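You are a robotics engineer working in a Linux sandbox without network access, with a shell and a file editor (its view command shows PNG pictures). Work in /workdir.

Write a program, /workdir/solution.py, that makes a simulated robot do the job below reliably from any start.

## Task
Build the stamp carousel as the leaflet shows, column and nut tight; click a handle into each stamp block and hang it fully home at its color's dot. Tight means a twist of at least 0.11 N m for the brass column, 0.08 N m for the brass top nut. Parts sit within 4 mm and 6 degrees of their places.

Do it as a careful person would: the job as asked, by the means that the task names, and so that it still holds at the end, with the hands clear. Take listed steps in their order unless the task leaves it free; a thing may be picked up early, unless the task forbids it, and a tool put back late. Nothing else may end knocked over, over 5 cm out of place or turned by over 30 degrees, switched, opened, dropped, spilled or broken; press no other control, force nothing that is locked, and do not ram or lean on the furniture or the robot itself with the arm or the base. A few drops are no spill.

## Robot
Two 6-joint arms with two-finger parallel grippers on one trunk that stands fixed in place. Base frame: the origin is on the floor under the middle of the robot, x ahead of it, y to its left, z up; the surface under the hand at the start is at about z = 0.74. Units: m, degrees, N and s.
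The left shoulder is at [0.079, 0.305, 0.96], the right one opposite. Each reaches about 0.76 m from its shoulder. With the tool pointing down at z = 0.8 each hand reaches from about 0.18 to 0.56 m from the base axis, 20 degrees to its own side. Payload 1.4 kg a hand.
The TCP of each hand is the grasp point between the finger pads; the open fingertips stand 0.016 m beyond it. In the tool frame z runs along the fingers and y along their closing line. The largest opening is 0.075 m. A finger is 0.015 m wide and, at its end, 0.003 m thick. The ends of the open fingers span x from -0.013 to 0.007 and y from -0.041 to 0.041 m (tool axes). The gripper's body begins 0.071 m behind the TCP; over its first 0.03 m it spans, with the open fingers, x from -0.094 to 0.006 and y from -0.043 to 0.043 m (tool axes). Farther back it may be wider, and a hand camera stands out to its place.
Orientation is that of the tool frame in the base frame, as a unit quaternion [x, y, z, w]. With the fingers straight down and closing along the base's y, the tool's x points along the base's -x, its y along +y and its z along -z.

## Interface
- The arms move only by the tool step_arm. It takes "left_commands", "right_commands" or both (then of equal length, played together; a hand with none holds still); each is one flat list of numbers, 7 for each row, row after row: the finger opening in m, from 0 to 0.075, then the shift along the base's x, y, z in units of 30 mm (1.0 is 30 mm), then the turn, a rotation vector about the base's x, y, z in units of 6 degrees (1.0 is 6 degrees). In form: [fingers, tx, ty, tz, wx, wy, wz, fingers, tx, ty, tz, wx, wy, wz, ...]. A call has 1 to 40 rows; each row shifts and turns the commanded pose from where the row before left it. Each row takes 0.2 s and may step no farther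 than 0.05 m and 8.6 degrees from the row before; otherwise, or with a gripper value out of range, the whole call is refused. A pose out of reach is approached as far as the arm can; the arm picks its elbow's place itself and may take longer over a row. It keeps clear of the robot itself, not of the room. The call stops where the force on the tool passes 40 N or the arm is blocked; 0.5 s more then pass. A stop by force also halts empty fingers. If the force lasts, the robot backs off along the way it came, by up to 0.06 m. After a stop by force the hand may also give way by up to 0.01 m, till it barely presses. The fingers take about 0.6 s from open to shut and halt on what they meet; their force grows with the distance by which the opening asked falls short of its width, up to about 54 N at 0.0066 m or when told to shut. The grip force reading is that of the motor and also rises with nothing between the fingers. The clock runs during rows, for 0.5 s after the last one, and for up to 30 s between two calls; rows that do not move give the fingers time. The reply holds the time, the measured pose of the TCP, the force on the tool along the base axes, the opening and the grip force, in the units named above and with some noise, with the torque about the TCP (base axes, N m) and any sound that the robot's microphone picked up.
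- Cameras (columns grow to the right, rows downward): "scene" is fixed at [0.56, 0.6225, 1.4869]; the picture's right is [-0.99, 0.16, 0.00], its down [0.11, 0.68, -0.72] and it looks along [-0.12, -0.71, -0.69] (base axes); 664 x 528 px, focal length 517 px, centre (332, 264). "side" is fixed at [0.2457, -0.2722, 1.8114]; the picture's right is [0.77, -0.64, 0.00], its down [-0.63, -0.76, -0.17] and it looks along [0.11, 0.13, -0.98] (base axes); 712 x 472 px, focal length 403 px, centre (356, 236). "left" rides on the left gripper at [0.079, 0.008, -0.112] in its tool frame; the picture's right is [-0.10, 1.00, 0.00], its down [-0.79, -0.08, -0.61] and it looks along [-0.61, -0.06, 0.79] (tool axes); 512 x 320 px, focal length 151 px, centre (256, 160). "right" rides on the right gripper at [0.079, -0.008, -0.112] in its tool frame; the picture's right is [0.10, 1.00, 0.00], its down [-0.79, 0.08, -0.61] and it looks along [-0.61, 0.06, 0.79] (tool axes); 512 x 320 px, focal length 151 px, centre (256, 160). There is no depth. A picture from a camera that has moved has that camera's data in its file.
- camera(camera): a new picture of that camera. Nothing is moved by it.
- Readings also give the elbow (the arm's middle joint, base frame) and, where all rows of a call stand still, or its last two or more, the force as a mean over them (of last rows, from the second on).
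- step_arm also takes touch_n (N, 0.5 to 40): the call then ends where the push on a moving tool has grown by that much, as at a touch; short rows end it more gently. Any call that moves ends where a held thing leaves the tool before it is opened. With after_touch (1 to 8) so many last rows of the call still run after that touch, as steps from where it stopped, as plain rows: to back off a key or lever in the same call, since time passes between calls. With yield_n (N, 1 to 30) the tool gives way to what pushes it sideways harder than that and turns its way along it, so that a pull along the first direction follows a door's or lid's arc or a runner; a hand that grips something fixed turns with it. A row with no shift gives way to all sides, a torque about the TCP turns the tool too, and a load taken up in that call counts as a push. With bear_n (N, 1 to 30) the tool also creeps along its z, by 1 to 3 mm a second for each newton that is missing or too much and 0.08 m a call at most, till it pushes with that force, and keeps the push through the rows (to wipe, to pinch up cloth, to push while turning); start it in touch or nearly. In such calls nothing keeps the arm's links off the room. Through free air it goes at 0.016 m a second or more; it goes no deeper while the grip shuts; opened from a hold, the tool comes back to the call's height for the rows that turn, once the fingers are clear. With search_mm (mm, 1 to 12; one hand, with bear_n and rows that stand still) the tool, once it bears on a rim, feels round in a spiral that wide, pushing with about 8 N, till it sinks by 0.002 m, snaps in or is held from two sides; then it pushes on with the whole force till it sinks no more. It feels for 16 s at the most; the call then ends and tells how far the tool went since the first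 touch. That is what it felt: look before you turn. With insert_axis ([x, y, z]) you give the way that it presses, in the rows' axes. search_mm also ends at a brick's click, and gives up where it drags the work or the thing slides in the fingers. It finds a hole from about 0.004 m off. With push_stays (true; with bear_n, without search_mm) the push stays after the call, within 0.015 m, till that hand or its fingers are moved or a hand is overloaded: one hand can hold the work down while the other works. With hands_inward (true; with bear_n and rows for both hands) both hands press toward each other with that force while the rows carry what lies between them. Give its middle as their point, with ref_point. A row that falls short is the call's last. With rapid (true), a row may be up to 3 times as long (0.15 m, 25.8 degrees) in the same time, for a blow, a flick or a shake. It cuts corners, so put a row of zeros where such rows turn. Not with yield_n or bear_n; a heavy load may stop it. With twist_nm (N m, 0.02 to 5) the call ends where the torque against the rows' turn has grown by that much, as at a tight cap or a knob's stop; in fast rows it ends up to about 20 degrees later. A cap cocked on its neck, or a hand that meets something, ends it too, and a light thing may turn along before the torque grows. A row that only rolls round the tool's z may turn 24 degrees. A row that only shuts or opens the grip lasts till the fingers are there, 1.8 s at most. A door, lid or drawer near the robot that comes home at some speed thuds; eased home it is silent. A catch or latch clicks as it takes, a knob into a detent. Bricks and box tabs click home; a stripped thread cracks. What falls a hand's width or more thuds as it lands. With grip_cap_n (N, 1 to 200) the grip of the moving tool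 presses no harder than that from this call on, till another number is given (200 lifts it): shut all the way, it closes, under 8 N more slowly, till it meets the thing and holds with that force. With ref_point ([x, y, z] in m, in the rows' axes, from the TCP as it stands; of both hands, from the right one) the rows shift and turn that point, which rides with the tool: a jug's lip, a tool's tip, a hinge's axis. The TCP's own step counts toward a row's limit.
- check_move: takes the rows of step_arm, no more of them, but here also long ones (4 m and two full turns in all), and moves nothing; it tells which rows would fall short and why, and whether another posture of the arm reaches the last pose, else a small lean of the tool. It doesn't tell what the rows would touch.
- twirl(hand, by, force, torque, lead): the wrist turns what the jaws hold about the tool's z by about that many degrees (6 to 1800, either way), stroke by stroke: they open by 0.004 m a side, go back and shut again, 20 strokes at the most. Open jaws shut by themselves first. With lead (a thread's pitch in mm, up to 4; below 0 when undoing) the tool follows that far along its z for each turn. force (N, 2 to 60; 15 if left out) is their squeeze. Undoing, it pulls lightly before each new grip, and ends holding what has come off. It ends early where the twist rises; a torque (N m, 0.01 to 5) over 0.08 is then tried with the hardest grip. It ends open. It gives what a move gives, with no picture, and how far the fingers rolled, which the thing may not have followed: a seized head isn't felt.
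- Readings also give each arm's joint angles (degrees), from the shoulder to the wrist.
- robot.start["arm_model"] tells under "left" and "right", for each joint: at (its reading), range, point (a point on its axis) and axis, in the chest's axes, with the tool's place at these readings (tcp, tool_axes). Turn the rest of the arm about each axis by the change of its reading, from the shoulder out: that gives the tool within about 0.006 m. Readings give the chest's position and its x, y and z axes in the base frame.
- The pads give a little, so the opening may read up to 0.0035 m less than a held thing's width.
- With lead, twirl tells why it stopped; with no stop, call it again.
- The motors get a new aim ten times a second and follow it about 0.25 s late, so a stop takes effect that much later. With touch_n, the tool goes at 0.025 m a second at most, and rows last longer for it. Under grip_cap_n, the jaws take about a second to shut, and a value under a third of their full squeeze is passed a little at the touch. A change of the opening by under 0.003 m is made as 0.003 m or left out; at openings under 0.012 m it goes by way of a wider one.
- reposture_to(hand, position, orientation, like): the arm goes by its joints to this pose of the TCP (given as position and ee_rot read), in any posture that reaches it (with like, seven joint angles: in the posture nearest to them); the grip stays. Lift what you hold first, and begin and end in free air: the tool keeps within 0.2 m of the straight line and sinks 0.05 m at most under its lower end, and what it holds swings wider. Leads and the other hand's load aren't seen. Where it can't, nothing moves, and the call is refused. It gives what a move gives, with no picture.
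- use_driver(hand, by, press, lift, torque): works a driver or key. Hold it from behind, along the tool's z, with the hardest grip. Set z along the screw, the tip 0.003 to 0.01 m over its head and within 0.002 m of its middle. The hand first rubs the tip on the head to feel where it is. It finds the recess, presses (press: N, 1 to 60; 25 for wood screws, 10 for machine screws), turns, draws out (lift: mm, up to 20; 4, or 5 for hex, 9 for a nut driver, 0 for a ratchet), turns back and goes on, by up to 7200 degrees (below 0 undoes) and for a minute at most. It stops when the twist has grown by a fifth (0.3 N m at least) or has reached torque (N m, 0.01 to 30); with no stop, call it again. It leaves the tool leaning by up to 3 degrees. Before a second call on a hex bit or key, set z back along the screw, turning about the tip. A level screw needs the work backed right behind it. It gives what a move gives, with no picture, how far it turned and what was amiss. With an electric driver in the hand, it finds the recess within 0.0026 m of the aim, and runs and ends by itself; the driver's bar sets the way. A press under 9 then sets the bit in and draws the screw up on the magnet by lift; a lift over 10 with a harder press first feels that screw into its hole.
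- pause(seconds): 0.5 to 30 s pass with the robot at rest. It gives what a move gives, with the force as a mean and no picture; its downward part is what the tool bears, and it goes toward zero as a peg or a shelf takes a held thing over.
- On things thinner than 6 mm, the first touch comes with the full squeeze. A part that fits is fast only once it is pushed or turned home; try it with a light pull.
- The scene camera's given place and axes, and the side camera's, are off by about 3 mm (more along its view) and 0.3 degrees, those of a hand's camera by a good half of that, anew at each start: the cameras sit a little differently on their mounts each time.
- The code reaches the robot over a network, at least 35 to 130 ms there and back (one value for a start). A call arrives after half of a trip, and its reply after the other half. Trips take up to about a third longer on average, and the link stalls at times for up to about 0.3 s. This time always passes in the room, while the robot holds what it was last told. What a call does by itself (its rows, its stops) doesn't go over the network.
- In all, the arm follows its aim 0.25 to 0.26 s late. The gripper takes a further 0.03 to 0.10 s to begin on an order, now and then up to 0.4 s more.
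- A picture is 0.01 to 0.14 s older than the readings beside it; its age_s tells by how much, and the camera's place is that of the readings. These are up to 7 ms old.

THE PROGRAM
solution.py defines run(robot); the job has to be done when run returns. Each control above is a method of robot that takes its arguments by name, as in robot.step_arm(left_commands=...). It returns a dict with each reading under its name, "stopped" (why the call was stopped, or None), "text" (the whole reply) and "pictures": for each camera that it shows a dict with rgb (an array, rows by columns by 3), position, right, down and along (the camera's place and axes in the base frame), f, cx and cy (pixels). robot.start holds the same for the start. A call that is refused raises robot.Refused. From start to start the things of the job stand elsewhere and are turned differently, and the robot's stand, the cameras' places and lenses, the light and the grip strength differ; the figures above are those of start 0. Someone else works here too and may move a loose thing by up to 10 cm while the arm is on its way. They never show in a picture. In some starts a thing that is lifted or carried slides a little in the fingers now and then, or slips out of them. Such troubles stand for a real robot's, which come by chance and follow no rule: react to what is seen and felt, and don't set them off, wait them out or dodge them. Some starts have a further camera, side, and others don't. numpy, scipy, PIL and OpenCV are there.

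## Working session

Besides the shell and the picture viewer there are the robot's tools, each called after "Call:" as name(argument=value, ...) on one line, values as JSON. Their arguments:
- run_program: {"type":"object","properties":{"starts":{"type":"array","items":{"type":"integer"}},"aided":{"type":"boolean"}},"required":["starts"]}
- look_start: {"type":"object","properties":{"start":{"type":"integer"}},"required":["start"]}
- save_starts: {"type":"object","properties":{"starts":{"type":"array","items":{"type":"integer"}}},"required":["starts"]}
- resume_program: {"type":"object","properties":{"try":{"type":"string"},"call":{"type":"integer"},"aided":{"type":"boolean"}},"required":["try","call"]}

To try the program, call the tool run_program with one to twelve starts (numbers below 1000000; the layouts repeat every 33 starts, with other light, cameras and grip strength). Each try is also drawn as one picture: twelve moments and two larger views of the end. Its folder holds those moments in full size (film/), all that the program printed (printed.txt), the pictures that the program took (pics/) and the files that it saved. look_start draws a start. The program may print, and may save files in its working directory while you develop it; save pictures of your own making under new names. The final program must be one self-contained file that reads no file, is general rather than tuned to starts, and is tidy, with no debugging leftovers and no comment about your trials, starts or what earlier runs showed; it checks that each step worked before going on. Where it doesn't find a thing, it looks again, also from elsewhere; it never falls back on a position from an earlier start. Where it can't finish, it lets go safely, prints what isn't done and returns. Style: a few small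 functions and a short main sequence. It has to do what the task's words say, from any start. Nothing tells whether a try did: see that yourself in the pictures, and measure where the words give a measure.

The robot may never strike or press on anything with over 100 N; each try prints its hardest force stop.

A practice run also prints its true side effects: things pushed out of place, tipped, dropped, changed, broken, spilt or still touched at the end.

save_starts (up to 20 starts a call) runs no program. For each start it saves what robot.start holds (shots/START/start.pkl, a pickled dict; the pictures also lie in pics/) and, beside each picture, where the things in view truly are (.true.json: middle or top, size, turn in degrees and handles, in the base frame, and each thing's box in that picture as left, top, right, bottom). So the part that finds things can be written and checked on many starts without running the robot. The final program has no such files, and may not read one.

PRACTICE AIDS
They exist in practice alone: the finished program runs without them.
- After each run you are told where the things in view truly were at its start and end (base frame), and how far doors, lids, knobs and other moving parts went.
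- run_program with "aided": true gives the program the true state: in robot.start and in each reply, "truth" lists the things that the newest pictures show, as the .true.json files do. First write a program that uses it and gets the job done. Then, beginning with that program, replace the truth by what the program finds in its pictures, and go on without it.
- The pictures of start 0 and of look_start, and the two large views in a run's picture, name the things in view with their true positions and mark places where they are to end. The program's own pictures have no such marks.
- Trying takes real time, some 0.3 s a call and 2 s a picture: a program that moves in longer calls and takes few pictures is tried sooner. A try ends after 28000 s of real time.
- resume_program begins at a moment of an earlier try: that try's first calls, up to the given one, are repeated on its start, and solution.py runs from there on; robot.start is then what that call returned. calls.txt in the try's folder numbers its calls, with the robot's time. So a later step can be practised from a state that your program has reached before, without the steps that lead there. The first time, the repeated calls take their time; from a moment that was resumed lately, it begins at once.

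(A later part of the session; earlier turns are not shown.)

Call:
run_program(starts=[224,225,226,227,228,229,230,231,232,233], aided=false)

```text
start 224: the program ran to its end; ended at 1930 s after 1054 calls; force stops 0; side effects: none; picture: runs/039_start224/film.png
truly, at the start (base frame, m): carousel foot middle [0.517, -0.178, 0.755], turned -74.0 degrees; slotted wheel middle [0.646, -0.448, 0.751], turned 99.0 degrees; red stamp block middle [0.502, 0.011, 0.75], turned -122.0 degrees; orange stamp block middle [0.538, 0.173, 0.75], turned -134.0 degrees; yellow stamp block middle [0.589, 0.004, 0.75], turned -140.0 degrees; green stamp block middle [0.435, -0.006, 0.75], turned -71.0 degrees; blue stamp block middle [0.317, -0.017, 0.75], turned 21.0 degrees; purple stamp block middle [0.367, 0.145, 0.75], turned -172.0 degrees; brass column middle [0.341, -0.128, 0.753], turned 51.0 degrees; brass top nut middle [0.352, -0.561, 0.752], turned 42.0 degrees; stamp handle middle [0.292, -0.23, 0.752], turned -121.0 degrees; stamp handle middle [0.284, -0.313, 0.752], turned -169.0 degrees; stamp handle middle [0.281, -0.41, 0.752], turned -7.0 degrees; stamp handle middle [0.34, -0.193, 0.752], turned 172.0 degrees; stamp handle middle [0.398, -0.36, 0.774], turned -90.0 degrees; stamp handle middle [0.512, -0.388, 0.752], turned 68.0 degrees
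truly, at the end (base frame, m): carousel foot middle [0.408, 0.139, 0.755], turned -33.0 degrees; slotted wheel middle [0.408, 0.139, 0.856], turned 170.0 degrees; red stamp block middle [0.418, 0.194, 0.809], turned -57.0 degrees; orange stamp block middle [0.459, 0.158, 0.809], turned -176.0 degrees; yellow stamp block middle [0.45, 0.104, 0.809], turned -171.0 degrees; green stamp block middle [0.398, 0.085, 0.809], turned -84.0 degrees; blue stamp block middle [0.356, 0.121, 0.809], turned 9.0 degrees; purple stamp block middle [0.365, 0.174, 0.809], turned -176.0 degrees; brass column middle [0.408, 0.139, 0.819], turned -29.0 degrees; brass top nut middle [0.408, 0.139, 0.88], turned 121.0 degrees; stamp handle middle [0.418, 0.194, 0.841], turned -16.0 degrees; stamp handle middle [0.398, 0.085, 0.841], turned -28.0 degrees; stamp handle middle [0.45, 0.104, 0.841], turned -110.0 degrees; stamp handle middle [0.356, 0.121, 0.841], turned -92.0 degrees; stamp handle middle [0.459, 0.158, 0.841], turned 6.0 degrees; stamp handle middle [0.365, 0.174, 0.841], turned -155.0 degrees
Trouble: the right arm stopped: stopped in row 7 (right hand): the held thing left the tool; the commanded pose is now the measured one
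Trouble: the right arm stopped: stopped in row 6 (right hand): the held thing left the tool; the commanded pose is now the measured one
Trouble: the right arm stopped: stopped in row 5 (right hand): the held thing left the tool; the commanded pose is now the measured one

start 225: the program ran to its end; ended at 1860 s after 934 calls; force stops 0; side effects: none; picture: runs/039_start225/film.png
truly, at the start (base frame, m): carousel foot middle [0.403, -0.051, 0.755], turned 15.0 degrees; slotted wheel middle [0.685, -0.434, 0.751], turned -87.0 degrees; red stamp block middle [0.574, 0.084, 0.75], turned 177.0 degrees; orange stamp block middle [0.529, 0.278, 0.75], turned -85.0 degrees; yellow stamp block middle [0.549, -0.146, 0.75], turned -65.0 degrees; green stamp block middle [0.51, 0.079, 0.75], turned -53.0 degrees; blue stamp block middle [0.552, 0.192, 0.75], turned 77.0 degrees; purple stamp block middle [0.627, 0.146, 0.75], turned 48.0 degrees; brass column middle [0.628, -0.234, 0.754], turned -83.0 degrees; brass top nut middle [0.649, -0.114, 0.752], turned 80.0 degrees; stamp handle middle [0.353, -0.205, 0.752], turned 138.0 degrees; stamp handle middle [0.385, -0.285, 0.774], turned -92.0 degrees; stamp handle middle [0.559, -0.433, 0.752], turned -90.0 degrees; stamp handle middle [0.561, -0.272, 0.752], turned 97.0 degrees; stamp handle middle [0.5, -0.368, 0.751], turned 100.0 degrees; stamp handle middle [0.457, -0.438, 0.752], turned -2.0 degrees
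truly, at the end (base frame, m): carousel foot middle [0.407, 0.156, 0.755], turned -76.0 degrees; slotted wheel middle [0.408, 0.155, 0.856], turned -21.0 degrees; red stamp block middle [0.388, 0.104, 0.809], turned 11.0 degrees; orange stamp block middle [0.353, 0.146, 0.809], turned -6.0 degrees; yellow stamp block middle [0.372, 0.198, 0.809], turned 103.0 degrees; green stamp block middle [0.427, 0.207, 0.809], turned -73.0 degrees; blue stamp block middle [0.462, 0.163, 0.809], turned -4.0 degrees; purple stamp block middle [0.441, 0.112, 0.809], turned 62.0 degrees; brass column middle [0.407, 0.156, 0.819], turned 168.0 degrees; brass top nut middle [0.407, 0.156, 0.88], turned -136.0 degrees; stamp handle middle [0.372, 0.198, 0.841], turned -64.0 degrees; stamp handle middle [0.388, 0.104, 0.841], turned -145.0 degrees; stamp handle middle [0.462, 0.163, 0.841], turned -81.0 degrees; stamp handle middle [0.441, 0.112, 0.841], turned -123.0 degrees; stamp handle middle [0.427, 0.207, 0.841], turned 28.0 degrees; stamp handle middle [0.353, 0.146, 0.841], turned 78.0 degrees

start 226: the program ran to its end; ended at 2045 s after 1122 calls; force stops 0; side effects: none; picture: runs/039_start226/film.png
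truly, at the start (base frame, m): carousel foot middle [0.571, -0.114, 0.755], turned 14.0 degrees; slotted wheel middle [0.579, -0.487, 0.751], turned -57.0 degrees; red stamp block middle [0.542, 0.017, 0.75], turned 37.0 degrees; orange stamp block middle [0.312, 0.113, 0.75], turned -167.0 degrees; yellow stamp block middle [0.426, -0.06, 0.75], turned -86.0 degrees; green stamp block middle [0.357, -0.021, 0.75], turned -152.0 degrees; blue stamp block middle [0.437, 0.082, 0.75], turned -75.0 degrees; purple stamp block middle [0.613, 0.099, 0.75], turned -57.0 degrees; brass column middle [0.414, -0.589, 0.754], turned 92.0 degrees; brass top nut middle [0.293, -0.533, 0.752], turned -151.0 degrees; stamp handle middle [0.336, -0.253, 0.752], turned -83.0 degrees; stamp handle middle [0.294, -0.344, 0.752], turned -94.0 degrees; stamp handle middle [0.274, -0.402, 0.752], turned 27.0 degrees; stamp handle middle [0.466, -0.253, 0.752], turned -7.0 degrees; stamp handle middle [0.426, -0.417, 0.774], turned -96.0 degrees; stamp handle middle [0.421, -0.472, 0.774], turned -96.0 degrees
truly, at the end (base frame, m): carousel foot middle [0.435, 0.163, 0.755], turned -160.0 degrees; slotted wheel middle [0.435, 0.163, 0.856], turned 8.0 degrees; red stamp block middle [0.441, 0.108, 0.809], turned -57.0 degrees; orange stamp block middle [0.391, 0.129, 0.809], turned -153.0 degrees; yellow stamp block middle [0.384, 0.183, 0.809], turned 33.0 degrees; green stamp block middle [0.426, 0.217, 0.809], turned -107.0 degrees; blue stamp block middle [0.477, 0.197, 0.809], turned -31.0 degrees; purple stamp block middle [0.485, 0.142, 0.809], turned -31.0 degrees; brass column middle [0.435, 0.163, 0.819], turned 29.0 degrees; brass top nut middle [0.435, 0.163, 0.88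], turned -135.0 degrees; stamp handle middle [0.384, 0.183, 0.841], turned -103.0 degrees; stamp handle middle [0.485, 0.142, 0.841], turned 176.0 degrees; stamp handle middle [0.426, 0.217, 0.841], turned -65.0 degrees; stamp handle middle [0.477, 0.197, 0.841], turned -109.0 degrees; stamp handle middle [0.441, 0.108, 0.841], turned 0.0 degrees; stamp handle middle [0.391, 0.129, 0.841], turned 30.0 degrees
Trouble: the wheel is not where it should be
Trouble: the handle does not go in

start 227: the program ran to its end; ended at 908 s after 456 calls; force stops 0; side effects: none; picture: runs/039_start227/film.png
truly, at the start (base frame, m): carousel foot middle [0.505, -0.059, 0.755], turned -154.0 degrees; slotted wheel middle [0.729, -0.494, 0.751], turned 38.0 degrees; red stamp block middle [0.685, 0.119, 0.75], turned 174.0 degrees; orange stamp block middle [0.502, 0.258, 0.75], turned -167.0 degrees; yellow stamp block middle [0.693, -0.001, 0.75], turned -5.0 degrees; green stamp block middle [0.458, 0.096, 0.75], turned -151.0 degrees; blue stamp block middle [0.61, 0.109, 0.75], turned -98.0 degrees; purple stamp block middle [0.567, 0.274, 0.75], turned 129.0 degrees; brass column middle [0.643, -0.164, 0.754], turned 91.0 degrees; brass top nut middle [0.546, -0.539, 0.752], turned 125.0 degrees; stamp handle middle [0.435, -0.19, 0.752], turned -40.0 degrees; stamp handle middle [0.433, -0.315, 0.774], turned -87.0 degrees; stamp handle middle [0.435, -0.37, 0.774], turned -87.0 degrees; stamp handle middle [0.572, -0.215, 0.752], turned -141.0 degrees; stamp handle middle [0.488, -0.312, 0.774], turned -87.0 degrees; stamp handle middle [0.584, -0.389, 0.752], turned -105.0 degrees
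truly, at the end (base frame, m): carousel foot middle [0.432, 0.145, 0.755], turned -143.0 degrees; slotted wheel middle [0.749, -0.503, 0.751], turned 37.0 degrees; red stamp block middle [0.685, 0.119, 0.75], turned 174.0 degrees; orange stamp block middle [0.502, 0.258, 0.75], turned -167.0 degrees; yellow stamp block middle [0.693, -0.001, 0.75], turned -5.0 degrees; green stamp block middle [0.482, 0.342, 0.75], turned -121.0 degrees; blue stamp block middle [0.61, 0.109, 0.75], turned -98.0 degrees; purple stamp block middle [0.567, 0.274, 0.75], turned 129.0 degrees; brass column middle [0.432, 0.145, 0.819], turned -51.0 degrees; brass top nut middle [0.546, -0.539, 0.752], turned 125.0 degrees; stamp handle middle [0.435, -0.19, 0.752], turned -40.0 degrees; stamp handle middle [0.433, -0.315, 0.774], turned -87.0 degrees; stamp handle middle [0.435, -0.37, 0.774], turned -87.0 degrees; stamp handle middle [0.572, -0.215, 0.752], turned -141.0 degrees; stamp handle middle [0.488, -0.312, 0.774], turned -87.0 degrees; stamp handle middle [0.584, -0.389, 0.752], turned -105.0 degrees
Trouble: the right hand missed its hold
Trouble: no hand can take the wheel where it belongs
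Trouble: no hand can take the wheel where it belongs
Trouble: no hand can take the wheel where it belongs
Trouble: no hand can take the wheel where it belongs
Trouble: no hand can take the wheel where it belongs
Trouble: no hand can take the wheel where it belongs
Trouble: no hand can take the wheel where it belongs
Trouble: no hand can take the wheel where it belongs
Trouble: no hand can take the wheel where it belongs
Trouble: no hand can take the wheel where it belongs
Trouble: no hand can take the wheel where it belongs
Not done: put the wheel on; screw the nut on; click a handle into the orange block; hang the orange stamp; click a handle into the red block; hang the red stamp; click a handle into the purple block; hang the purple stamp; click a handle into the blue block; hang the blue stamp; click a handle into the green block; hang the green stamp; click a handle into the yellow block; hang the yellow stamp; check the stamps

start 228: the program ran to its end; ended at 2408 s after 1287 calls; force stops 0; side effects: none; picture: runs/039_start228/film.png
truly, at the start (base frame, m): carousel foot middle [0.476, -0.095, 0.755], turned 1.0 degrees; slotted wheel middle [0.569, -0.432, 0.751], turned 149.0 degrees; red stamp block middle [0.539, 0.09, 0.75], turned 100.0 degrees; orange stamp block middle [0.41, 0.265, 0.75], turned 47.0 degrees; yellow stamp block middle [0.482, 0.017, 0.75], turned 62.0 degrees; green stamp block middle [0.383, 0.05, 0.75], turned 128.0 degrees; blue stamp block middle [0.523, 0.19, 0.75], turned -49.0 degrees; purple stamp block middle [0.394, 0.342, 0.75], turned -95.0 degrees; brass column middle [0.513, -0.263, 0.754], turned 7.0 degrees; brass top nut middle [0.326, -0.478, 0.752], turned -147.0 degrees;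 stamp handle middle [0.284, -0.188, 0.751], turned 48.0 degrees; stamp handle middle [0.225, -0.188, 0.752], turned 56.0 degrees; stamp handle middle [0.239, -0.349, 0.752], turned -92.0 degrees; stamp handle middle [0.389, -0.258, 0.752], turned -7.0 degrees; stamp handle middle [0.433, -0.373, 0.752], turned 94.0 degrees; stamp handle middle [0.348, -0.365, 0.774], turned -90.0 degrees
truly, at the end (base frame, m): carousel foot middle [0.405, 0.139, 0.755], turned 23.0 degrees; slotted wheel middle [0.405, 0.14, 0.856], turned -133.0 degrees; red stamp block middle [0.363, 0.176, 0.809], turned -32.0 degrees; orange stamp block middle [0.417, 0.193, 0.809], turned 3.0 degrees; yellow stamp block middle [0.457, 0.155, 0.809], turned 149.0 degrees; green stamp block middle [0.445, 0.103, 0.809], turned 38.0 degrees; blue stamp block middle [0.392, 0.086, 0.809], turned -177.0 degrees; purple stamp block middle [0.351, 0.124, 0.809], turned 175.0 degrees; brass column middle [0.405, 0.139, 0.819], turned -33.0 degrees; brass top nut middle [0.405, 0.139, 0.88], turned -1.0 degrees; stamp handle middle [0.445, 0.103, 0.841], turned -87.0 degrees; stamp handle middle [0.392, 0.086, 0.841], turned 139.0 degrees; stamp handle middle [0.417, 0.193, 0.841], turned -40.0 degrees; stamp handle middle [0.457, 0.155, 0.841], turned -133.0 degrees; stamp handle middle [0.351, 0.124, 0.841], turned 168.0 degrees; stamp handle middle [0.363, 0.176, 0.841], turned -9.0 degrees
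Trouble: the handle does not go in
Trouble: the left arm stopped: out of reach
Trouble: the handle does not go in

start 229: the program ran to its end; ended at 1610 s after 854 calls; force stops 0; side effects: none; picture: runs/039_start229/film.png
truly, at the start (base frame, m): carousel foot middle [0.314, 0.048, 0.755], turned -114.0 degrees; slotted wheel middle [0.563, -0.019, 0.751], turned 5.0 degrees; red stamp block middle [0.528, 0.2, 0.75], turned -53.0 degrees; orange stamp block middle [0.472, 0.29, 0.75], turned 160.0 degrees; yellow stamp block middle [0.487, 0.104, 0.75], turned 69.0 degrees; green stamp block middle [0.424, 0.174, 0.75], turned 78.0 degrees; blue stamp block middle [0.356, 0.285, 0.75], turned 11.0 degrees; purple stamp block middle [0.548, 0.303, 0.75], turned -163.0 degrees; brass column middle [0.341, -0.422, 0.754], turned 50.0 degrees; brass top nut middle [0.627, -0.156, 0.752], turned -76.0 degrees; stamp handle middle [0.331, -0.107, 0.752], turned -29.0 degrees; stamp handle middle [0.299, -0.219, 0.755], turned -170.0 degrees; stamp handle middle [0.286, -0.289, 0.752], turned 180.0 degrees; stamp handle middle [0.416, -0.165, 0.751], turned 19.0 degrees; stamp handle middle [0.575, -0.244, 0.752], turned 171.0 degrees; stamp handle middle [0.499, -0.296, 0.769], turned 115.0 degrees
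truly, at the end (base frame, m): carousel foot middle [0.411, 0.14, 0.755], turned -103.0 degrees; slotted wheel middle [0.411, 0.14, 0.856], turned 17.0 degrees; red stamp block middle [0.426, 0.087, 0.809], turned -83.0 degrees; orange stamp block middle [0.374, 0.1, 0.809], turned 117.0 degrees; yellow stamp block middle [0.358, 0.153, 0.809], turned 17.0 degrees; green stamp block middle [0.394, 0.192, 0.809], turned 117.0 degrees; blue stamp block middle [0.448, 0.181, 0.809], turned -3.0 degrees; purple stamp block middle [0.464, 0.128, 0.809], turned -175.0 degrees; brass column middle [0.411, 0.14, 0.819], turned 176.0 degrees; brass top nut middle [0.411, 0.14, 0.88], turned -29.0 degrees; stamp handle middle [0.426, 0.087, 0.841], turned -92.0 degrees; stamp handle middle [0.448, 0.181, 0.841], turned 1.0 degrees; stamp handle middle [0.464, 0.128, 0.841], turned 127.0 degrees; stamp handle middle [0.358, 0.153, 0.841], turned -86.0 degrees; stamp handle middle [0.374, 0.1, 0.841], turned -162.0 degrees; stamp handle middle [0.394, 0.192, 0.841], turned -118.0 degrees

start 230: the program ran to its end; ended at 786 s after 287 calls; force stops 0; side effects: none; picture: runs/039_start230/film.png
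truly, at the start (base frame, m): carousel foot middle [0.516, -0.151, 0.755], turned 111.0 degrees; slotted wheel middle [0.729, -0.484, 0.751], turned 0.0 degrees; red stamp block middle [0.635, 0.091, 0.75], turned -98.0 degrees; orange stamp block middle [0.502, 0.257, 0.75], turned -24.0 degrees; yellow stamp block middle [0.575, 0.046, 0.75], turned -74.0 degrees; green stamp block middle [0.551, -0.019, 0.75], turned 57.0 degrees; blue stamp block middle [0.422, 0.049, 0.75], turned -119.0 degrees; purple stamp block middle [0.704, 0.255, 0.75], turned 33.0 degrees; brass column middle [0.679, -0.121, 0.754], turned 103.0 degrees; brass top nut middle [0.525, -0.536, 0.752], turned -43.0 degrees; stamp handle middle [0.442, -0.305, 0.774], turned -90.0 degrees; stamp handle middle [0.398, -0.371, 0.755], turned -150.0 degrees; stamp handle middle [0.403, -0.525, 0.752], turned -26.0 degrees; stamp handle middle [0.583, -0.302, 0.752], turned 96.0 degrees; stamp handle middle [0.498, -0.36, 0.774], turned -90.0 degrees; stamp handle middle [0.47, -0.539, 0.752], turned 74.0 degrees
truly, at the end (base frame, m): carousel foot middle [0.432, 0.137, 0.755], turned 131.0 degrees; slotted wheel middle [0.729, -0.484, 0.751], turned 0.0 degrees; red stamp block middle [0.635, 0.091, 0.75], turned -98.0 degrees; orange stamp block middle [0.502, 0.257, 0.75], turned -24.0 degrees; yellow stamp block middle [0.575, 0.046, 0.75], turned -74.0 degrees; green stamp block middle [0.508, -0.083, 0.75], turned 63.0 degrees; blue stamp block middle [0.468, 0.353, 0.75], turned -83.0 degrees; purple stamp block middle [0.704, 0.255, 0.75], turned 33.0 degrees; brass column middle [0.728, -0.106, 0.753], turned 16.0 degrees; brass top nut middle [0.525, -0.536, 0.752], turned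 -43.0 degrees; stamp handle middle [0.442, -0.305, 0.774], turned -90.0 degrees; stamp handle middle [0.398, -0.371, 0.755], turned -150.0 degrees; stamp handle middle [0.403, -0.525, 0.752], turned -26.0 degrees; stamp handle middle [0.583, -0.302, 0.752], turned 96.0 degrees; stamp handle middle [0.498, -0.36, 0.774], turned -90.0 degrees; stamp handle middle [0.47, -0.539, 0.752], turned 74.0 degrees
Trouble: the right arm stopped: stopped in row 1 (right hand): the held thing left the tool; the commanded pose is now the measured one
Trouble: no hand can take the column where it belongs
Trouble: no hand can take the column where it belongs
Trouble: no hand can take the column where it belongs
Trouble: no hand can take the column where it belongs
Trouble: no hand can take the column where it belongs
Trouble: no hand can take the column where it belongs
Trouble: no hand can take the column where it belongs
Trouble: no hand can take the column where it belongs
Trouble: no hand can take the column where it belongs
Trouble: no hand can take the column where it belongs
Trouble: no hand can take the column where it belongs
Not done: screw the column on; put the wheel on; screw the nut on; click a handle into the orange block; hang the orange stamp; click a handle into the red block; hang the red stamp; click a handle into the purple block; hang the purple stamp; click a handle into the blue block; hang the blue stamp; click a handle into the green block; hang the green stamp; click a handle into the yellow block; hang the yellow stamp; check the stamps

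start 231: the program ran to its end; ended at 3169 s after 1444 calls; force stops 0; side effects: none; picture: runs/039_start231/film.png
truly, at the start (base frame, m): carousel foot middle [0.411, -0.119, 0.755], turned 92.0 degrees; slotted wheel middle [0.576, -0.345, 0.751], turned -180.0 degrees; red stamp block middle [0.566, 0.105, 0.75], turned -48.0 degrees; orange stamp block middle [0.419, 0.223, 0.75], turned -15.0 degrees; yellow stamp block middle [0.485, 0.044, 0.75], turned -45.0 degrees; green stamp block middle [0.326, 0.028, 0.75], turned -67.0 degrees; blue stamp block middle [0.478, 0.119, 0.75], turned -121.0 degrees; purple stamp block middle [0.573, 0.261, 0.75], turned -67.0 degrees; brass column middle [0.581, -0.061, 0.754], turned -106.0 degrees; brass top nut middle [0.39, -0.495, 0.752], turned 110.0 degrees; stamp handle middle [0.279, -0.242, 0.752], turned 129.0 degrees; stamp handle middle [0.354, -0.36, 0.774], turned -90.0 degrees; stamp handle middle [0.265, -0.362, 0.752], turned -156.0 degrees; stamp handle middle [0.366, -0.22, 0.752], turned 129.0 degrees; stamp handle middle [0.41, -0.36, 0.774], turned -90.0 degrees; stamp handle middle [0.41, -0.415, 0.774], turned -90.0 degrees
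truly, at the end (base frame, m): carousel foot middle [0.407, -0.104, 0.755], turned 83.0 degrees; slotted wheel middle [0.406, -0.103, 0.856], turned -140.0 degrees; red stamp block middle [0.371, -0.062, 0.809], turned -58.0 degrees; orange stamp block middle [0.426, -0.052, 0.809], turned -5.0 degrees; yellow stamp block middle [0.358, 0.065, 0.75], turned 77.0 degrees; green stamp block middle [0.44, -0.146, 0.809], turned -158.0 degrees; blue stamp block middle [0.388, -0.156, 0.809], turned -91.0 degrees; purple stamp block middle [0.353, -0.113, 0.809], turned 126.0 degrees; brass column middle [0.407, -0.104, 0.819], turned 42.0 degrees; brass top nut middle [0.407, -0.104, 0.88], turned -142.0 degrees; stamp handle middle [0.426, -0.052, 0.841], turned -118.0 degrees; stamp handle middle [0.353, -0.113, 0.841], turned -63.0 degrees; stamp handle middle [0.388, -0.156, 0.841], turned -116.0 degrees; stamp handle middle [0.44, -0.146, 0.841], turned 55.0 degrees; stamp handle middle [0.371, -0.062, 0.841], turned -43.0 degrees; stamp handle middle [0.765, -0.481, 0.752], turned -2.0 degrees
Trouble: the foot is not where it should be
Trouble: the right arm stopped: stopped in row 9 (right hand): the held thing left the tool; the commanded pose is now the measured one
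Trouble: the handle does not go in
Trouble: no hand can take the handle where it belongs
Trouble: something is in the way of the right hand
Trouble: no hand can take the handle where it belongs
Trouble: no hand can take the handle where it belongs
Trouble: no hand can take the handle where it belongs
Trouble: no hand can take the handle where it belongs
Trouble: no hand can take the handle where it belongs
Trouble: no hand can take the handle where it belongs
Trouble: no hand can take the handle where it belongs
Trouble: no hand can take the handle where it belongs
Trouble: the handle is not to be seen
Trouble: no hand can take the handle where it belongs
Not done: click a handle into the yellow block; hang the yellow stamp; check the stamps

start 232: the program ran to its end; ended at 2365 s after 1193 calls; force stops 0; side effects: none; picture: runs/039_start232/film.png
truly, at the start (base frame, m): carousel foot middle [0.451, -0.095, 0.755], turned -150.0 degrees; slotted wheel middle [0.581, -0.45, 0.751], turned -176.0 degrees; red stamp block middle [0.574, -0.021, 0.75], turned 74.0 degrees; orange stamp block middle [0.465, 0.253, 0.75], turned 177.0 degrees; yellow stamp block middle [0.535, 0.051, 0.75], turned -46.0 degrees; green stamp block middle [0.391, 0.056, 0.75], turned -93.0 degrees; blue stamp block middle [0.457, 0.119, 0.75], turned -98.0 degrees; purple stamp block middle [0.631, 0.157, 0.75], turned -13.0 degrees; brass column middle [0.494, -0.258, 0.754], turned 135.0 degrees; brass top nut middle [0.335, -0.21, 0.752], turned 12.0 degrees; stamp handle middle [0.348, -0.264, 0.752], turned -9.0 degrees; stamp handle middle [0.279, -0.322, 0.752], turned -9.0 degrees; stamp handle middle [0.407, -0.51, 0.752], turned 54.0 degrees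; stamp handle middle [0.395, -0.255, 0.751], turned 86.0 degrees; stamp handle middle [0.398, -0.36, 0.774], turned -90.0 degrees; stamp handle middle [0.453, -0.357, 0.752], turned 157.0 degrees
truly, at the end (base frame, m): carousel foot middle [0.405, -0.102, 0.755], turned -162.0 degrees; slotted wheel middle [0.405, -0.101, 0.856], turned 168.0 degrees; red stamp block middle [0.416, -0.047, 0.809], turned -13.0 degrees; orange stamp block middle [0.458, -0.085, 0.809], turned 120.0 degrees; yellow stamp block middle [0.445, -0.139, 0.809], turned -78.0 degrees; green stamp block middle [0.392, -0.154, 0.809], turned 149.0 degrees; blue stamp block middle [0.353, -0.117, 0.809], turned -125.0 degrees; purple stamp block middle [0.364, -0.063, 0.809], turned -141.0 degrees; brass column middle [0.405, -0.102, 0.819], turned 110.0 degrees; brass top nut middle [0.405, -0.102, 0.88], turned 41.0 degrees; stamp handle middle [0.445, -0.139, 0.841], turned 168.0 degrees; stamp handle middle [0.364, -0.063, 0.841], turned 167.0 degrees; stamp handle middle [0.458, -0.085, 0.841], turned -140.0 degrees; stamp handle middle [0.392, -0.154, 0.841], turned -68.0 degrees; stamp handle middle [0.416, -0.047, 0.841], turned -106.0 degrees; stamp handle middle [0.353, -0.117, 0.841], turned -147.0 degrees
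Trouble: the right arm stopped: stopped in row 6 (right hand): the held thing left the tool; the commanded pose is now the measured one
Trouble: the right hand missed its hold
Trouble: the right hand missed its hold
Trouble: something is in the way of the right hand
Trouble: a handle came out of its block
Trouble: the left arm stopped: out of reach

start 233: the program ran to its end; ended at 1842 s after 977 calls; force stops 0; side effects: none; picture: runs/039_start233/film.png
truly, at the start (base frame, m): carousel foot middle [0.357, 0.062, 0.755], turned -9.0 degrees; slotted wheel middle [0.636, -0.382, 0.751], turned 163.0 degrees; red stamp block middle [0.689, 0.219, 0.75], turned 23.0 degrees; orange stamp block middle [0.445, 0.345, 0.75], turned 27.0 degrees; yellow stamp block middle [0.652, -0.035, 0.75], turned -171.0 degrees; green stamp block middle [0.582, 0.221, 0.75], turned -100.0 degrees; blue stamp block middle [0.483, 0.192, 0.75], turned 42.0 degrees; purple stamp block middle [0.498, 0.273, 0.75], turned 12.0 degrees; brass column middle [0.617, 0.082, 0.754], turned 48.0 degrees; brass top nut middle [0.563, -0.17, 0.752], turned -144.0 degrees; stamp handle middle [0.518, 0.035, 0.752], turned 75.0 degrees; stamp handle middle [0.341, -0.219, 0.752], turned 177.0 degrees; stamp handle middle [0.392, -0.265, 0.774], turned -90.0 degrees; stamp handle middle [0.561, -0.044, 0.752], turned 121.0 degrees; stamp handle middle [0.448, -0.21, 0.774], turned -90.0 degrees; stamp handle middle [0.465, -0.348, 0.752], turned 94.0 degrees
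truly, at the end (base frame, m): carousel foot middle [0.407, 0.143, 0.755], turned -21.0 degrees; slotted wheel middle [0.407, 0.143, 0.856], turned -138.0 degrees; red stamp block middle [0.371, 0.184, 0.809], turned 18.0 degrees; orange stamp block middle [0.423, 0.195, 0.809], turned 5.0 degrees; yellow stamp block middle [0.46, 0.155, 0.809], turned -130.0 degrees; green stamp block middle [0.444, 0.102, 0.809], turned -90.0 degrees; blue stamp block middle [0.388, 0.091, 0.809], turned 10.0 degrees; purple stamp block middle [0.353, 0.131, 0.809], turned -94.0 degrees; brass column middle [0.407, 0.143, 0.819], turned -160.0 degrees; brass top nut middle [0.407, 0.143, 0.88], turned 85.0 degrees; stamp handle middle [0.353, 0.131, 0.841], turned 100.0 degrees; stamp handle middle [0.46, 0.155, 0.841], turned 121.0 degrees; stamp handle middle [0.371, 0.184, 0.841], turned -33.0 degrees; stamp handle middle [0.388, 0.091, 0.841], turned -83.0 degrees; stamp handle middle [0.444, 0.102, 0.841], turned -22.0 degrees; stamp handle middle [0.423, 0.195, 0.841], turned -112.0 degrees
Trouble: the handle does not go in
```

```bash
cd /workdir; for r in runs/039_*; do echo $r $(wc -l < $r/calls.txt) $(ls $r/pics/*.png | wc -l) $(stat -c %y $r/printed.txt | cut -c12-19) $(ls -tr --full-time $r/pics | sed -n '2p;$p' | awk '{print substr($7,1,8)}'); done; for k in 030 031 032 033 034 035 036 037 038; do for r in runs/${k}_*; do [ -f $r/calls.txt ] && echo $r $(wc -l < $r/calls.txt) $(stat -c %y $r/printed.txt | cut -c12-19); done | awk '{n++; s+=$2; if($2>m)m=$2; t=$3} END{print "'$k'",n,"starts",s,"calls max",m,t}'; done; ls -ld --full-time old/* | awk '{print $7,$9}' | cut -c1-8,19- | sort | tail -14
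```

```text
runs/039_start224 1054 207 06:49:17 00:00:00 00:00:00
runs/039_start225 934 181 06:03:39 00:00:00 00:00:00
runs/039_start226 1122 192 06:59:06 00:00:00 00:00:00
runs/039_start227 456 135 06:28:57 00:00:00 00:00:00
runs/039_start228 1287 230 06:59:29 00:00:00 00:00:00
runs/039_start229 854 171 06:03:45 00:00:00 00:00:00
runs/039_start230 287 125 06:30:56 00:00:00 00:00:00
runs/039_start231 1444 345 07:33:07 00:00:00 00:00:00
runs/039_start232 1193 253 06:54:56 00:00:00 00:00:00
runs/039_start233 977 182 06:38:34 00:00:00 00:00:00
030 10 starts 7317 calls max 1577 16:00:59
031 12 starts 11015 calls max 1664 18:26:43
032  starts  calls max  
033 12 starts 12751 calls max 1424 20:12:02
034 12 starts 10731 calls max 1223 22:20:50
035 12 starts 13483 calls max 1437 23:31:56
036 12 starts 13206 calls max 1689 00:34:53
037 1 starts 1018 calls max 1018 03:24:54
038 12 starts 12757 calls max 1935 04:39:57
03:36:29 old/final_038.py
05:58:25 old/final_039.py
05:58:25 old/src_run039
11:38:35 old/harness.py
11:38:35 old/src1
12:37:27 old/src_1237
14:01:54 old/src_1401
15:15:18 old/src_1515
15:15:44 old/src_run030
16:53:48 old/src_before_D
17:14:45 old/src_run031
19:09:39 old/src_run032
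22:31:32 old/src_run034
23:04:37 old/src_run035
```

```bash
cd /workdir && python - <<'E'
import cv2,numpy as np
ims=[cv2.imread(f'runs/039_start{n}/film.png') for n in (227,230,231)]
print([i.shape for i in ims])
h=ims[0].shape[0]
out=np.vstack([cv2.resize(i[int(h*0.55):],None,fx=0.8,fy=0.8,interpolation=cv2.INTER_AREA) for i in ims]); cv2.imwrite('tmp/n3.png',out)
E
```

```text
[(1000, 1280, 3), (1000, 1280, 3), (1000, 1280, 3)]
```

View /workdir/tmp/n3.png

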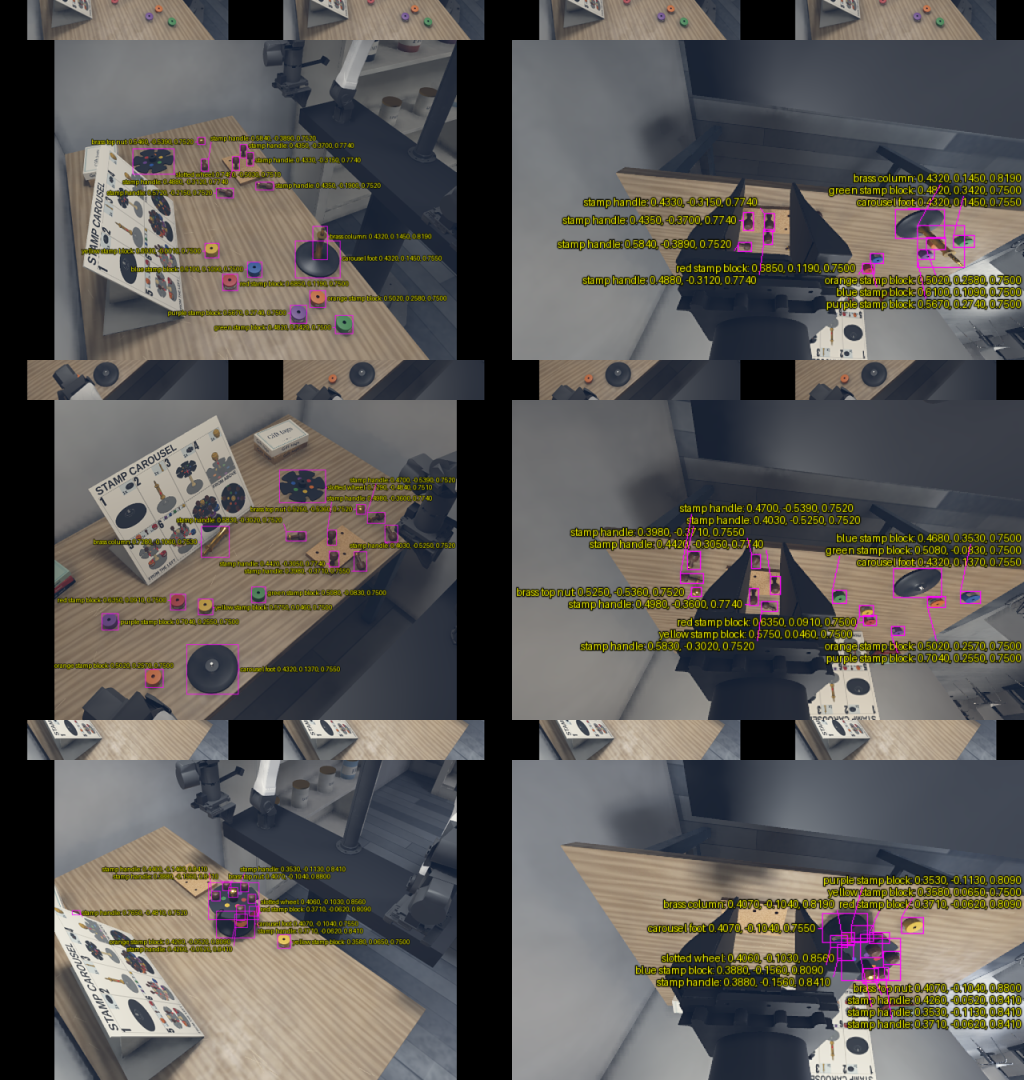

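```bash
cd /workdir && sed -n 1,123p src/30_shapes.py | cut -c1-170; sed -n 164,215p src/30_shapes.py; ls tmp/w29.pkl tmp/w32.pkl tmp/w0.pkl; cat dev/lib.py | head -30; ls *.sh; cat build.sh 2>/dev/null; sed -n 1,60p dev/harness.py | cut -c1-220
```

```text
# ---------------------------------------------------------------- shapes of the parts and the hands

class Shape:
    """A turned solid, in mm.  Its profile runs from the bottom's middle outward and up, as (height, radius);
    a word in it names the material from there on.  Its rests are the ways that it may lie about, as the
    height of its middle over the table and the tilt of its axis; dots are (material, middle, radius)."""

    def __init__(self, profile, middle, rests, dots=()):
        corners, self.materials = [], []
        for entry in profile:
            if isinstance(entry, str):
                material = entry
            else:
                corners.append(entry)
                self.materials.append(material)
        self.corners, self.middle, self.rests, self.dots = np.array(corners) / 1000, middle / 1000, rests, dots
        self.height, self.radius = self.corners.max(0)
        self.material = self.materials[np.searchsorted(self.corners[:, 0] >= self.middle, True) - 1]
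        self.table = self.distances()
        self.surface = self.skin(min(0.008, self.radius / 3))[0]
        self.probes = self.spread_probes()

    def distances(self):
        """Signed distance to the surface, on a grid of millimetres over height and radius."""
        s, r = np.meshgrid(np.arange(-0.04, self.height + 0.04, 0.001), np.arange(0, self.radius + 0.04, 0.001))
        grid, sides = np.dstack([s, r])[:, :, None] - self.corners[:-1], np.diff(self.corners, axis=0)
        share = np.clip((grid * sides).sum(-1) / (sides ** 2).sum(-1), 0, 1)
        distance = norm(grid - share[..., None] * sides).min(-1)
        outline = np.float32(self.corners * 1000)
        inside = [cv2.pointPolygonTest(outline, (a * 1000, b * 1000 + 0.01), False) > 0 for a, b in zip(s.flat, r.flat)]
        return np.where(np.reshape(inside, s.shape), -distance, distance).astype(np.float32)

    def gap(self, local):
        """Distance from points in the shape's own axes to its surface, up to 4 cm."""
        cells = np.stack([local[..., 2] + 0.04, norm(local[..., :2])], -1) * 1000
        return lookup(self.table, cells, 0.04)

    def skin(self, spacing):
        """Points on the surface with their normals and materials."""
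        points, normals, materials = [], [], []
        for a, b, material in zip(self.corners, self.corners[1:], self.materials):
            count = int(norm(b - a) / spacing) + 1
            for s, r in a + np.outer((np.arange(count) + 0.5) / count, b - a):
                around = circle(int(2 * np.pi * r / spacing) + 3)
                points.append(around * r + UP * s)
                normals.append(unit(around * (b - a)[0] - UP * (b - a)[1]))
                materials += [material] * len(around)
        return np.vstack(points), np.vstack(normals), np.array(materials)

    def spread_probes(self):
        """Points just under the surface by material, and points just off it with their normals."""
        points, normals, materials = self.skin(0.003)
        odds = (0.3 + norm(normals[:, :2])) / np.maximum(norm(points[:, :2]), 0.004) ** 1.5      # slim lengths tell its direction
        order = np.argsort(RANDOM.exponential(1 / odds if self.material == 'walnut' else 1 + 0 * odds))
        points, normals, materials = points[order], normals[order], materials[order]
        inside = [(material, middle + circle(3) * radius / 3, 0.25) for material, middle, radius in self.dots]
        for material in sorted(set(materials) - {'dark'} | {self.material}):
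            importance = 1.0 if material == self.material else 0.25
            pick = np.flatnonzero(materials == material)[:int(70 * importance)]
            inside.append((material, points[pick] - 0.002 * normals[pick], importance))
        pick = np.flatnonzero(self.gap(points + 0.006 * normals) > 0.005)[:140]
        halo, normals = points[pick] + 0.006 * normals[pick], normals[pick]
        if self.radius > 0.05:
            halo, normals = circle(30) * (self.radius + 0.012), np.zeros((30, 3))
        return inside, halo, normals

    def edges(self, eye):
        """Points of the outline as seen from an eye in the shape's own axes: place, tangent, outward, material."""
        found, sides = [], unit(np.diff(self.corners, axis=0))
        spacing = max(0.0015, self.radius / 12)
        for a, b, (ds, dr), material in zip(self.corners, self.corners[1:], sides, self.materials):
            count = int(norm(b - a) / spacing)
            for s, r in a + np.outer((np.arange(count) + 0.5) / max(count, 1), b - a):
                graze = (r * ds + dr * (eye[2] - s)) / (ds * norm(eye[:2]) + 1e-9)
                if abs(graze) < 1:
                    for out in level(bearing(eye) + np.degrees(np.arccos(graze)) * np.array([1, -1])):
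                        found.append((out * r + UP * s, out * dr + UP * ds, out * ds - UP * dr, material))
        for i, (s, r) in enumerate(self.corners[1:-1]):
            for out in circle(int(2 * np.pi * r / spacing) + 1):
                point, normals = out * r + UP * s, [out * ds - UP * dr for ds, dr in sides[i:i + 2]]
                facing = [normal @ (eye - point) > 0 for normal in normals]
                if facing[0] != facing[1]:
                    found.append((point, np.cross(UP, out), sum(normals), self.materials[i + facing[1]]))
                elif facing[0] and self.materials[i] != self.materials[i + 1]:
                    found.append((point, np.cross(UP, out), out * sides[i, 1] + UP * sides[i, 0], self.materials[i]))
        for material, middle, radius in self.dots:
            found += [(middle + out * radius, np.cross(UP, out), out, material) for out in circle(20)]
        points, tangents, outward, materials = map(np.array, zip(*found))
        rays = points[:, None] + unit(eye - points)[:, None] * np.geomspace(0.002, 0.13, 70)[:, None]
        seen = self.gap(rays).min(1) > -0.0005
        return points[seen], tangents[seen], outward[seen], materials[seen]

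    def hulls(self):
        """Convex pieces that make up the solid."""
        rings = [circle(16) * r + UP * s for s, r in self.corners]
        return [np.vstack(pair) for pair in zip(rings, rings[1:])]


def block(colour):
    return ['dark', (0, 0), (0, 17), colour, (2.5, 17), (2.5, 19), (20, 19), (21, 18), 'dark']


def handle(tip):
    grip = [(13, 8), (16, 5), (37.5, 5), (38.5, 11.3), (45, 12.3), (52, 11.8), (57, 8.5), (59, 4), (59, 0)]
    return ['brass', (tip + 9, 8), 'walnut'] + [(tip + height, radius) for height, radius in grip]


SLOT = {colour: -60 * i for i, colour in enumerate(COLOURS)}       # bearings on the wheel
SHAPES = {
    'foot': Shape(['dark', (0, 0), (0, 62), (5, 62), (7, 59), (18, 19), (20, 17), (20, 3.6), (30, 3.6), (30, 0)], 6, [(6, 0)]),
    'wheel': Shape(['dark', (0, 0), (0, 76), (4, 76), (4, 13), (22, 13), (22, 4.3), (12, 4.3), (12, 0)], 3, [(3, 0)],
                   [(colour, level(SLOT[colour]) * 0.0313 + UP * 0.0043, 0.0077) for colour in COLOURS]),
    **{f'{colour} stamp': Shape(block(colour) + handle(12), 11, [(11, 0), (17.5, 97)]) for colour in COLOURS},
    **{f'{colour} block': Shape(block(colour) + [(21, 4), (12, 4), (12, 0)], 11, [(11, 0), (19, 90)]) for colour in COLOURS},
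    'column': Shape(['brass', (0, 0), (0, 15), (3, 15), (12, 9), (76, 8.5), (81, 12.5), (84, 12.5), (84, 4), (108, 4),
                     (108, 2.7), (117, 2.7), (117, 0)], 42, [(14, 91.5), (42, 0)]),
    'nut': Shape(['brass', (0, 0), (0, 9), (4, 9), (7, 13), (18, 13), (22, 7.5), (24, 0)], 12, [(12, 0), (13, 90)]),
    'handle': Shape(['walnut', (0, 0), (0, 3.6), 'brass', (8.5, 3.8)] + handle(0), 47,
                    [(12.3, 90), (36, 45), (52, 0), (12.3, 82), (47, 0), (12, 180), (12.3, 101), (27.3, 90)]),
    'knob': Shape(['walnut', (49.5, 0)] + handle(12)[-7:], 59, [])}



FINGER = [slab((17.5, -12, 4, 0, 3), (-2, -29, 5, 0, 9)),
          slab((-2, -29, 5, 0, 9), (-25, -55, 5, 0, 17), (-55, -85, 5, 0, 26), (-66, -85, 6, 0, 29))]
BODY = [slab((-61, -94, 6, -43, 43), (-85, -94, 6, -43, 43)),
        slab((-85, -75, -13, -31, 31), (-200, -75, -13, -31, 31))]
CAMERA_AND_WRIST = [slab((-106, 0, 99, -25, 25), (-135, 0, 99, -25, 25)),
                    slab((-130, -90, 0, -45, 45), (-275, -90, 0, -45, 45))]
PAD = np.array([-0.004, 0.0, 0.008])        # the middle of the finger pads


class Hand:
    """The solid of a hand in its tool axes."""

    def __init__(self, opening):
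        self.pieces = [(piece + [0, opening / 2, 0]) * [1, side, 1] for piece in FINGER for side in (1, -1)] + BODY
        hulls = [ConvexHull(piece) for piece in self.pieces + CAMERA_AND_WRIST]
        self.planes = [np.unique(hull.equations.round(5), axis=0) for hull in hulls]
        edges = [pair for hull in hulls for pair in hull.points[hull.simplices[:, :2]]]
        self.corners = np.vstack([hull.points for hull in hulls])
        points = [np.linspace(a, b, int(norm(b - a) / 0.012) + 2) for a, b in edges] + [self.corners]
        self.surface = np.unique(np.vstack(points).round(4), axis=0)

    def gap(self, local):
        """Roughly the distance from points to the hand, up to 4 cm."""
        gaps = np.full(local.shape[:-1], 0.04)
        near = (np.abs(local - [0, 0, -0.13]) < [0.14, 0.11, 0.19]).all(-1)
        gaps[near] = np.min([(planes[:, :3] @ local[near].T + planes[:, 3:]).max(0) for planes in self.planes], 0)
        return np.minimum(gaps, 0.04)


@lru_cache(maxsize=None)
def whole_millimetre_hand(millimetres):
    return Hand(millimetres / 1000)


def hand(opening):
    return whole_millimetre_hand(round(opening * 1000))
tmp/w0.pkl
tmp/w29.pkl
tmp/w32.pkl
import os,sys,time,glob; os.environ['OMP_NUM_THREADS']='1'; os.environ['OPENBLAS_NUM_THREADS']='1'
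sys.path.insert(0,'/workdir/dev')
from common import *
import common
for f in sorted(glob.glob('/workdir/src/[0-8]*.py'))+['/workdir/dev/harness.py']: exec(compile(open(f).read(),f,'exec'))
cv2.setNumThreads(1)
np.set_printoptions(precision=3,suppress=True,linewidth=190)
SURVEYED=(2,4,7,10,12,15,19,21,23,27,29,31)
def views(name):
    """calibrated survey views"""
    out=[]
    for d in pickle.load(open(f'/workdir/tmp/{name}.pkl','rb')):
        v=View(dict(rgb=d['rgb'],position=d['eye'],right=d['axes'][:,0],down=d['axes'][:,1],along=d['axes'][:,2],f=d['f'],cx=d['centre'][0]+.5,cy=d['centre'][1]+.5))
        v.rgb,v.hand,v.call=d['rgb'],d['hand'],d['call']
        if 'tool' in d:
            v.tool=frame(*d['tool']); v.width=d['width']
            for pc in hand(v.width).pieces: v.cover(v.clear,carry(v.tool,pc))
            v.clear=cv2.erode(v.clear,np.ones((3,3)))
        out.append(v)
    return out
def readlog(run):
    f=open(f'/workdir/runs/{run}/log.pkl','rb')
    while True:
        try: yield pickle.load(f)
        except EOFError: return
def inview(v,c,m=15):
    u=v.project(np.array(c,float)); return np.all(np.abs(u-v.centre)<v.centre-m) and (np.array(c)-v.eye)@v.axes[:,2]>0.02
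def tparts(n,T=None):
    out=[]
    for t in truth(n) if T is None else T:
final.sh
mk.sh

# ================================================================ development harness
import pickle, time, os, sys, traceback, zlib
np.set_printoptions(precision=4, suppress=True, linewidth=170)
LOG = []
class Spy:
    def __init__(s, robot):
        s.r = robot; s.start = robot.start; s.Refused = robot.Refused; s.last = robot.start; s.n = 0; s.truth = robot.start.get('truth')
        s.file = None if isinstance(robot, Fake) else open('log.pkl', 'wb'); s.keep('start', {}, robot.start)
    def keep(s, *entry):
        if s.file: pickle.dump(entry, s.file); s.file.flush()
    def __getattr__(s, name):
        if name.startswith('_') or name == 'r': raise AttributeError(name)
        def f(**k):
            r = getattr(s.r, name)(**k); s.n += 1
            if 'left_position' in r: s.last = r
            if r.get('truth'): s.truth = r['truth']
            s.keep(name, k, r); return r
        return f
class Fake:
    Refused = Exception
    def __init__(s, start): s.start = start
def note(*a):
    with open('notes.txt', 'a') as f: print(*a, file=f)
def show(arm, tag=''):
    T = arm.pose(); L = arm.rig.robot.last; h = arm.name
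    note(f"#{arm.rig.robot.n} t={L['time_s']:.0f} {tag} {h[0]}", np.round(spot(T)*1000, 1), 'lean %.0f yaw %.0f' % (angle(axis(T), -UP), bearing(-T[:3, 0])), 'F', L[h+'_ft_force'], 'Tz', L[h+'_ft_torque'][2], 'w', L[h+'_
def truths(rig, name, cams=('scene',)):
    out = []
    for c in cams:
        r = rig.robot.camera(camera=c)
        out += [t for t in r['truth'] if name in t['name'] and t not in out]
    return out
def tshow(rig, name, cams=('scene',)):
    ts = truths(rig, name, cams)
    for t in ts: note('   TRUE', t['name'], t['centre'], 'yaw', t['yaw'], 'tilt', t['tilt'], t['foot_top_z'])
    return ts
def flatten(o, memo):
    """own objects -> plain data"""
    if id(o) in memo: return ('@ref', memo[id(o)])
    if isinstance(o, Spy): return ('@spy',)
    if isinstance(o, Shape): return ('@shape', [k for k in SHAPES if SHAPES[k] is o][0])
    if type(o).__module__ == __name__ and hasattr(o, '__dict__'):
        k = memo[id(o)] = len(memo)
        return ('@obj', k, type(o).__name__, {a: flatten(v, memo) for a, v in o.__dict__.items()})
    if type(o) in (list, tuple, set): return ('@seq', type(o).__name__, [flatten(v, memo) for v in o])
    if type(o) is dict: return ('@dict', {a: flatten(v, memo) for a, v in o.items()})
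    return ('@val', o)
def unflatten(d, memo, spy):
    if d[0] == '@ref': return memo[d[1]]
    if d[0] == '@spy': return spy
    if d[0] == '@shape': return SHAPES[d[1]]
    if d[0] == '@obj':
        o = memo[d[1]] = object.__new__(globals()[d[2]])
        for a, v in d[3].items(): o.__dict__[a] = unflatten(v, memo, spy)
        return o
    if d[0] == '@seq': return {'list': list, 'tuple': tuple, 'set': set}[d[1]](unflatten(v, memo, spy) for v in d[2])
    if d[0] == '@dict': return {a: unflatten(v, memo, spy) for a, v in d[1].items()}
    return d[1]
def checkpoint(rig, name, extra=None):
```

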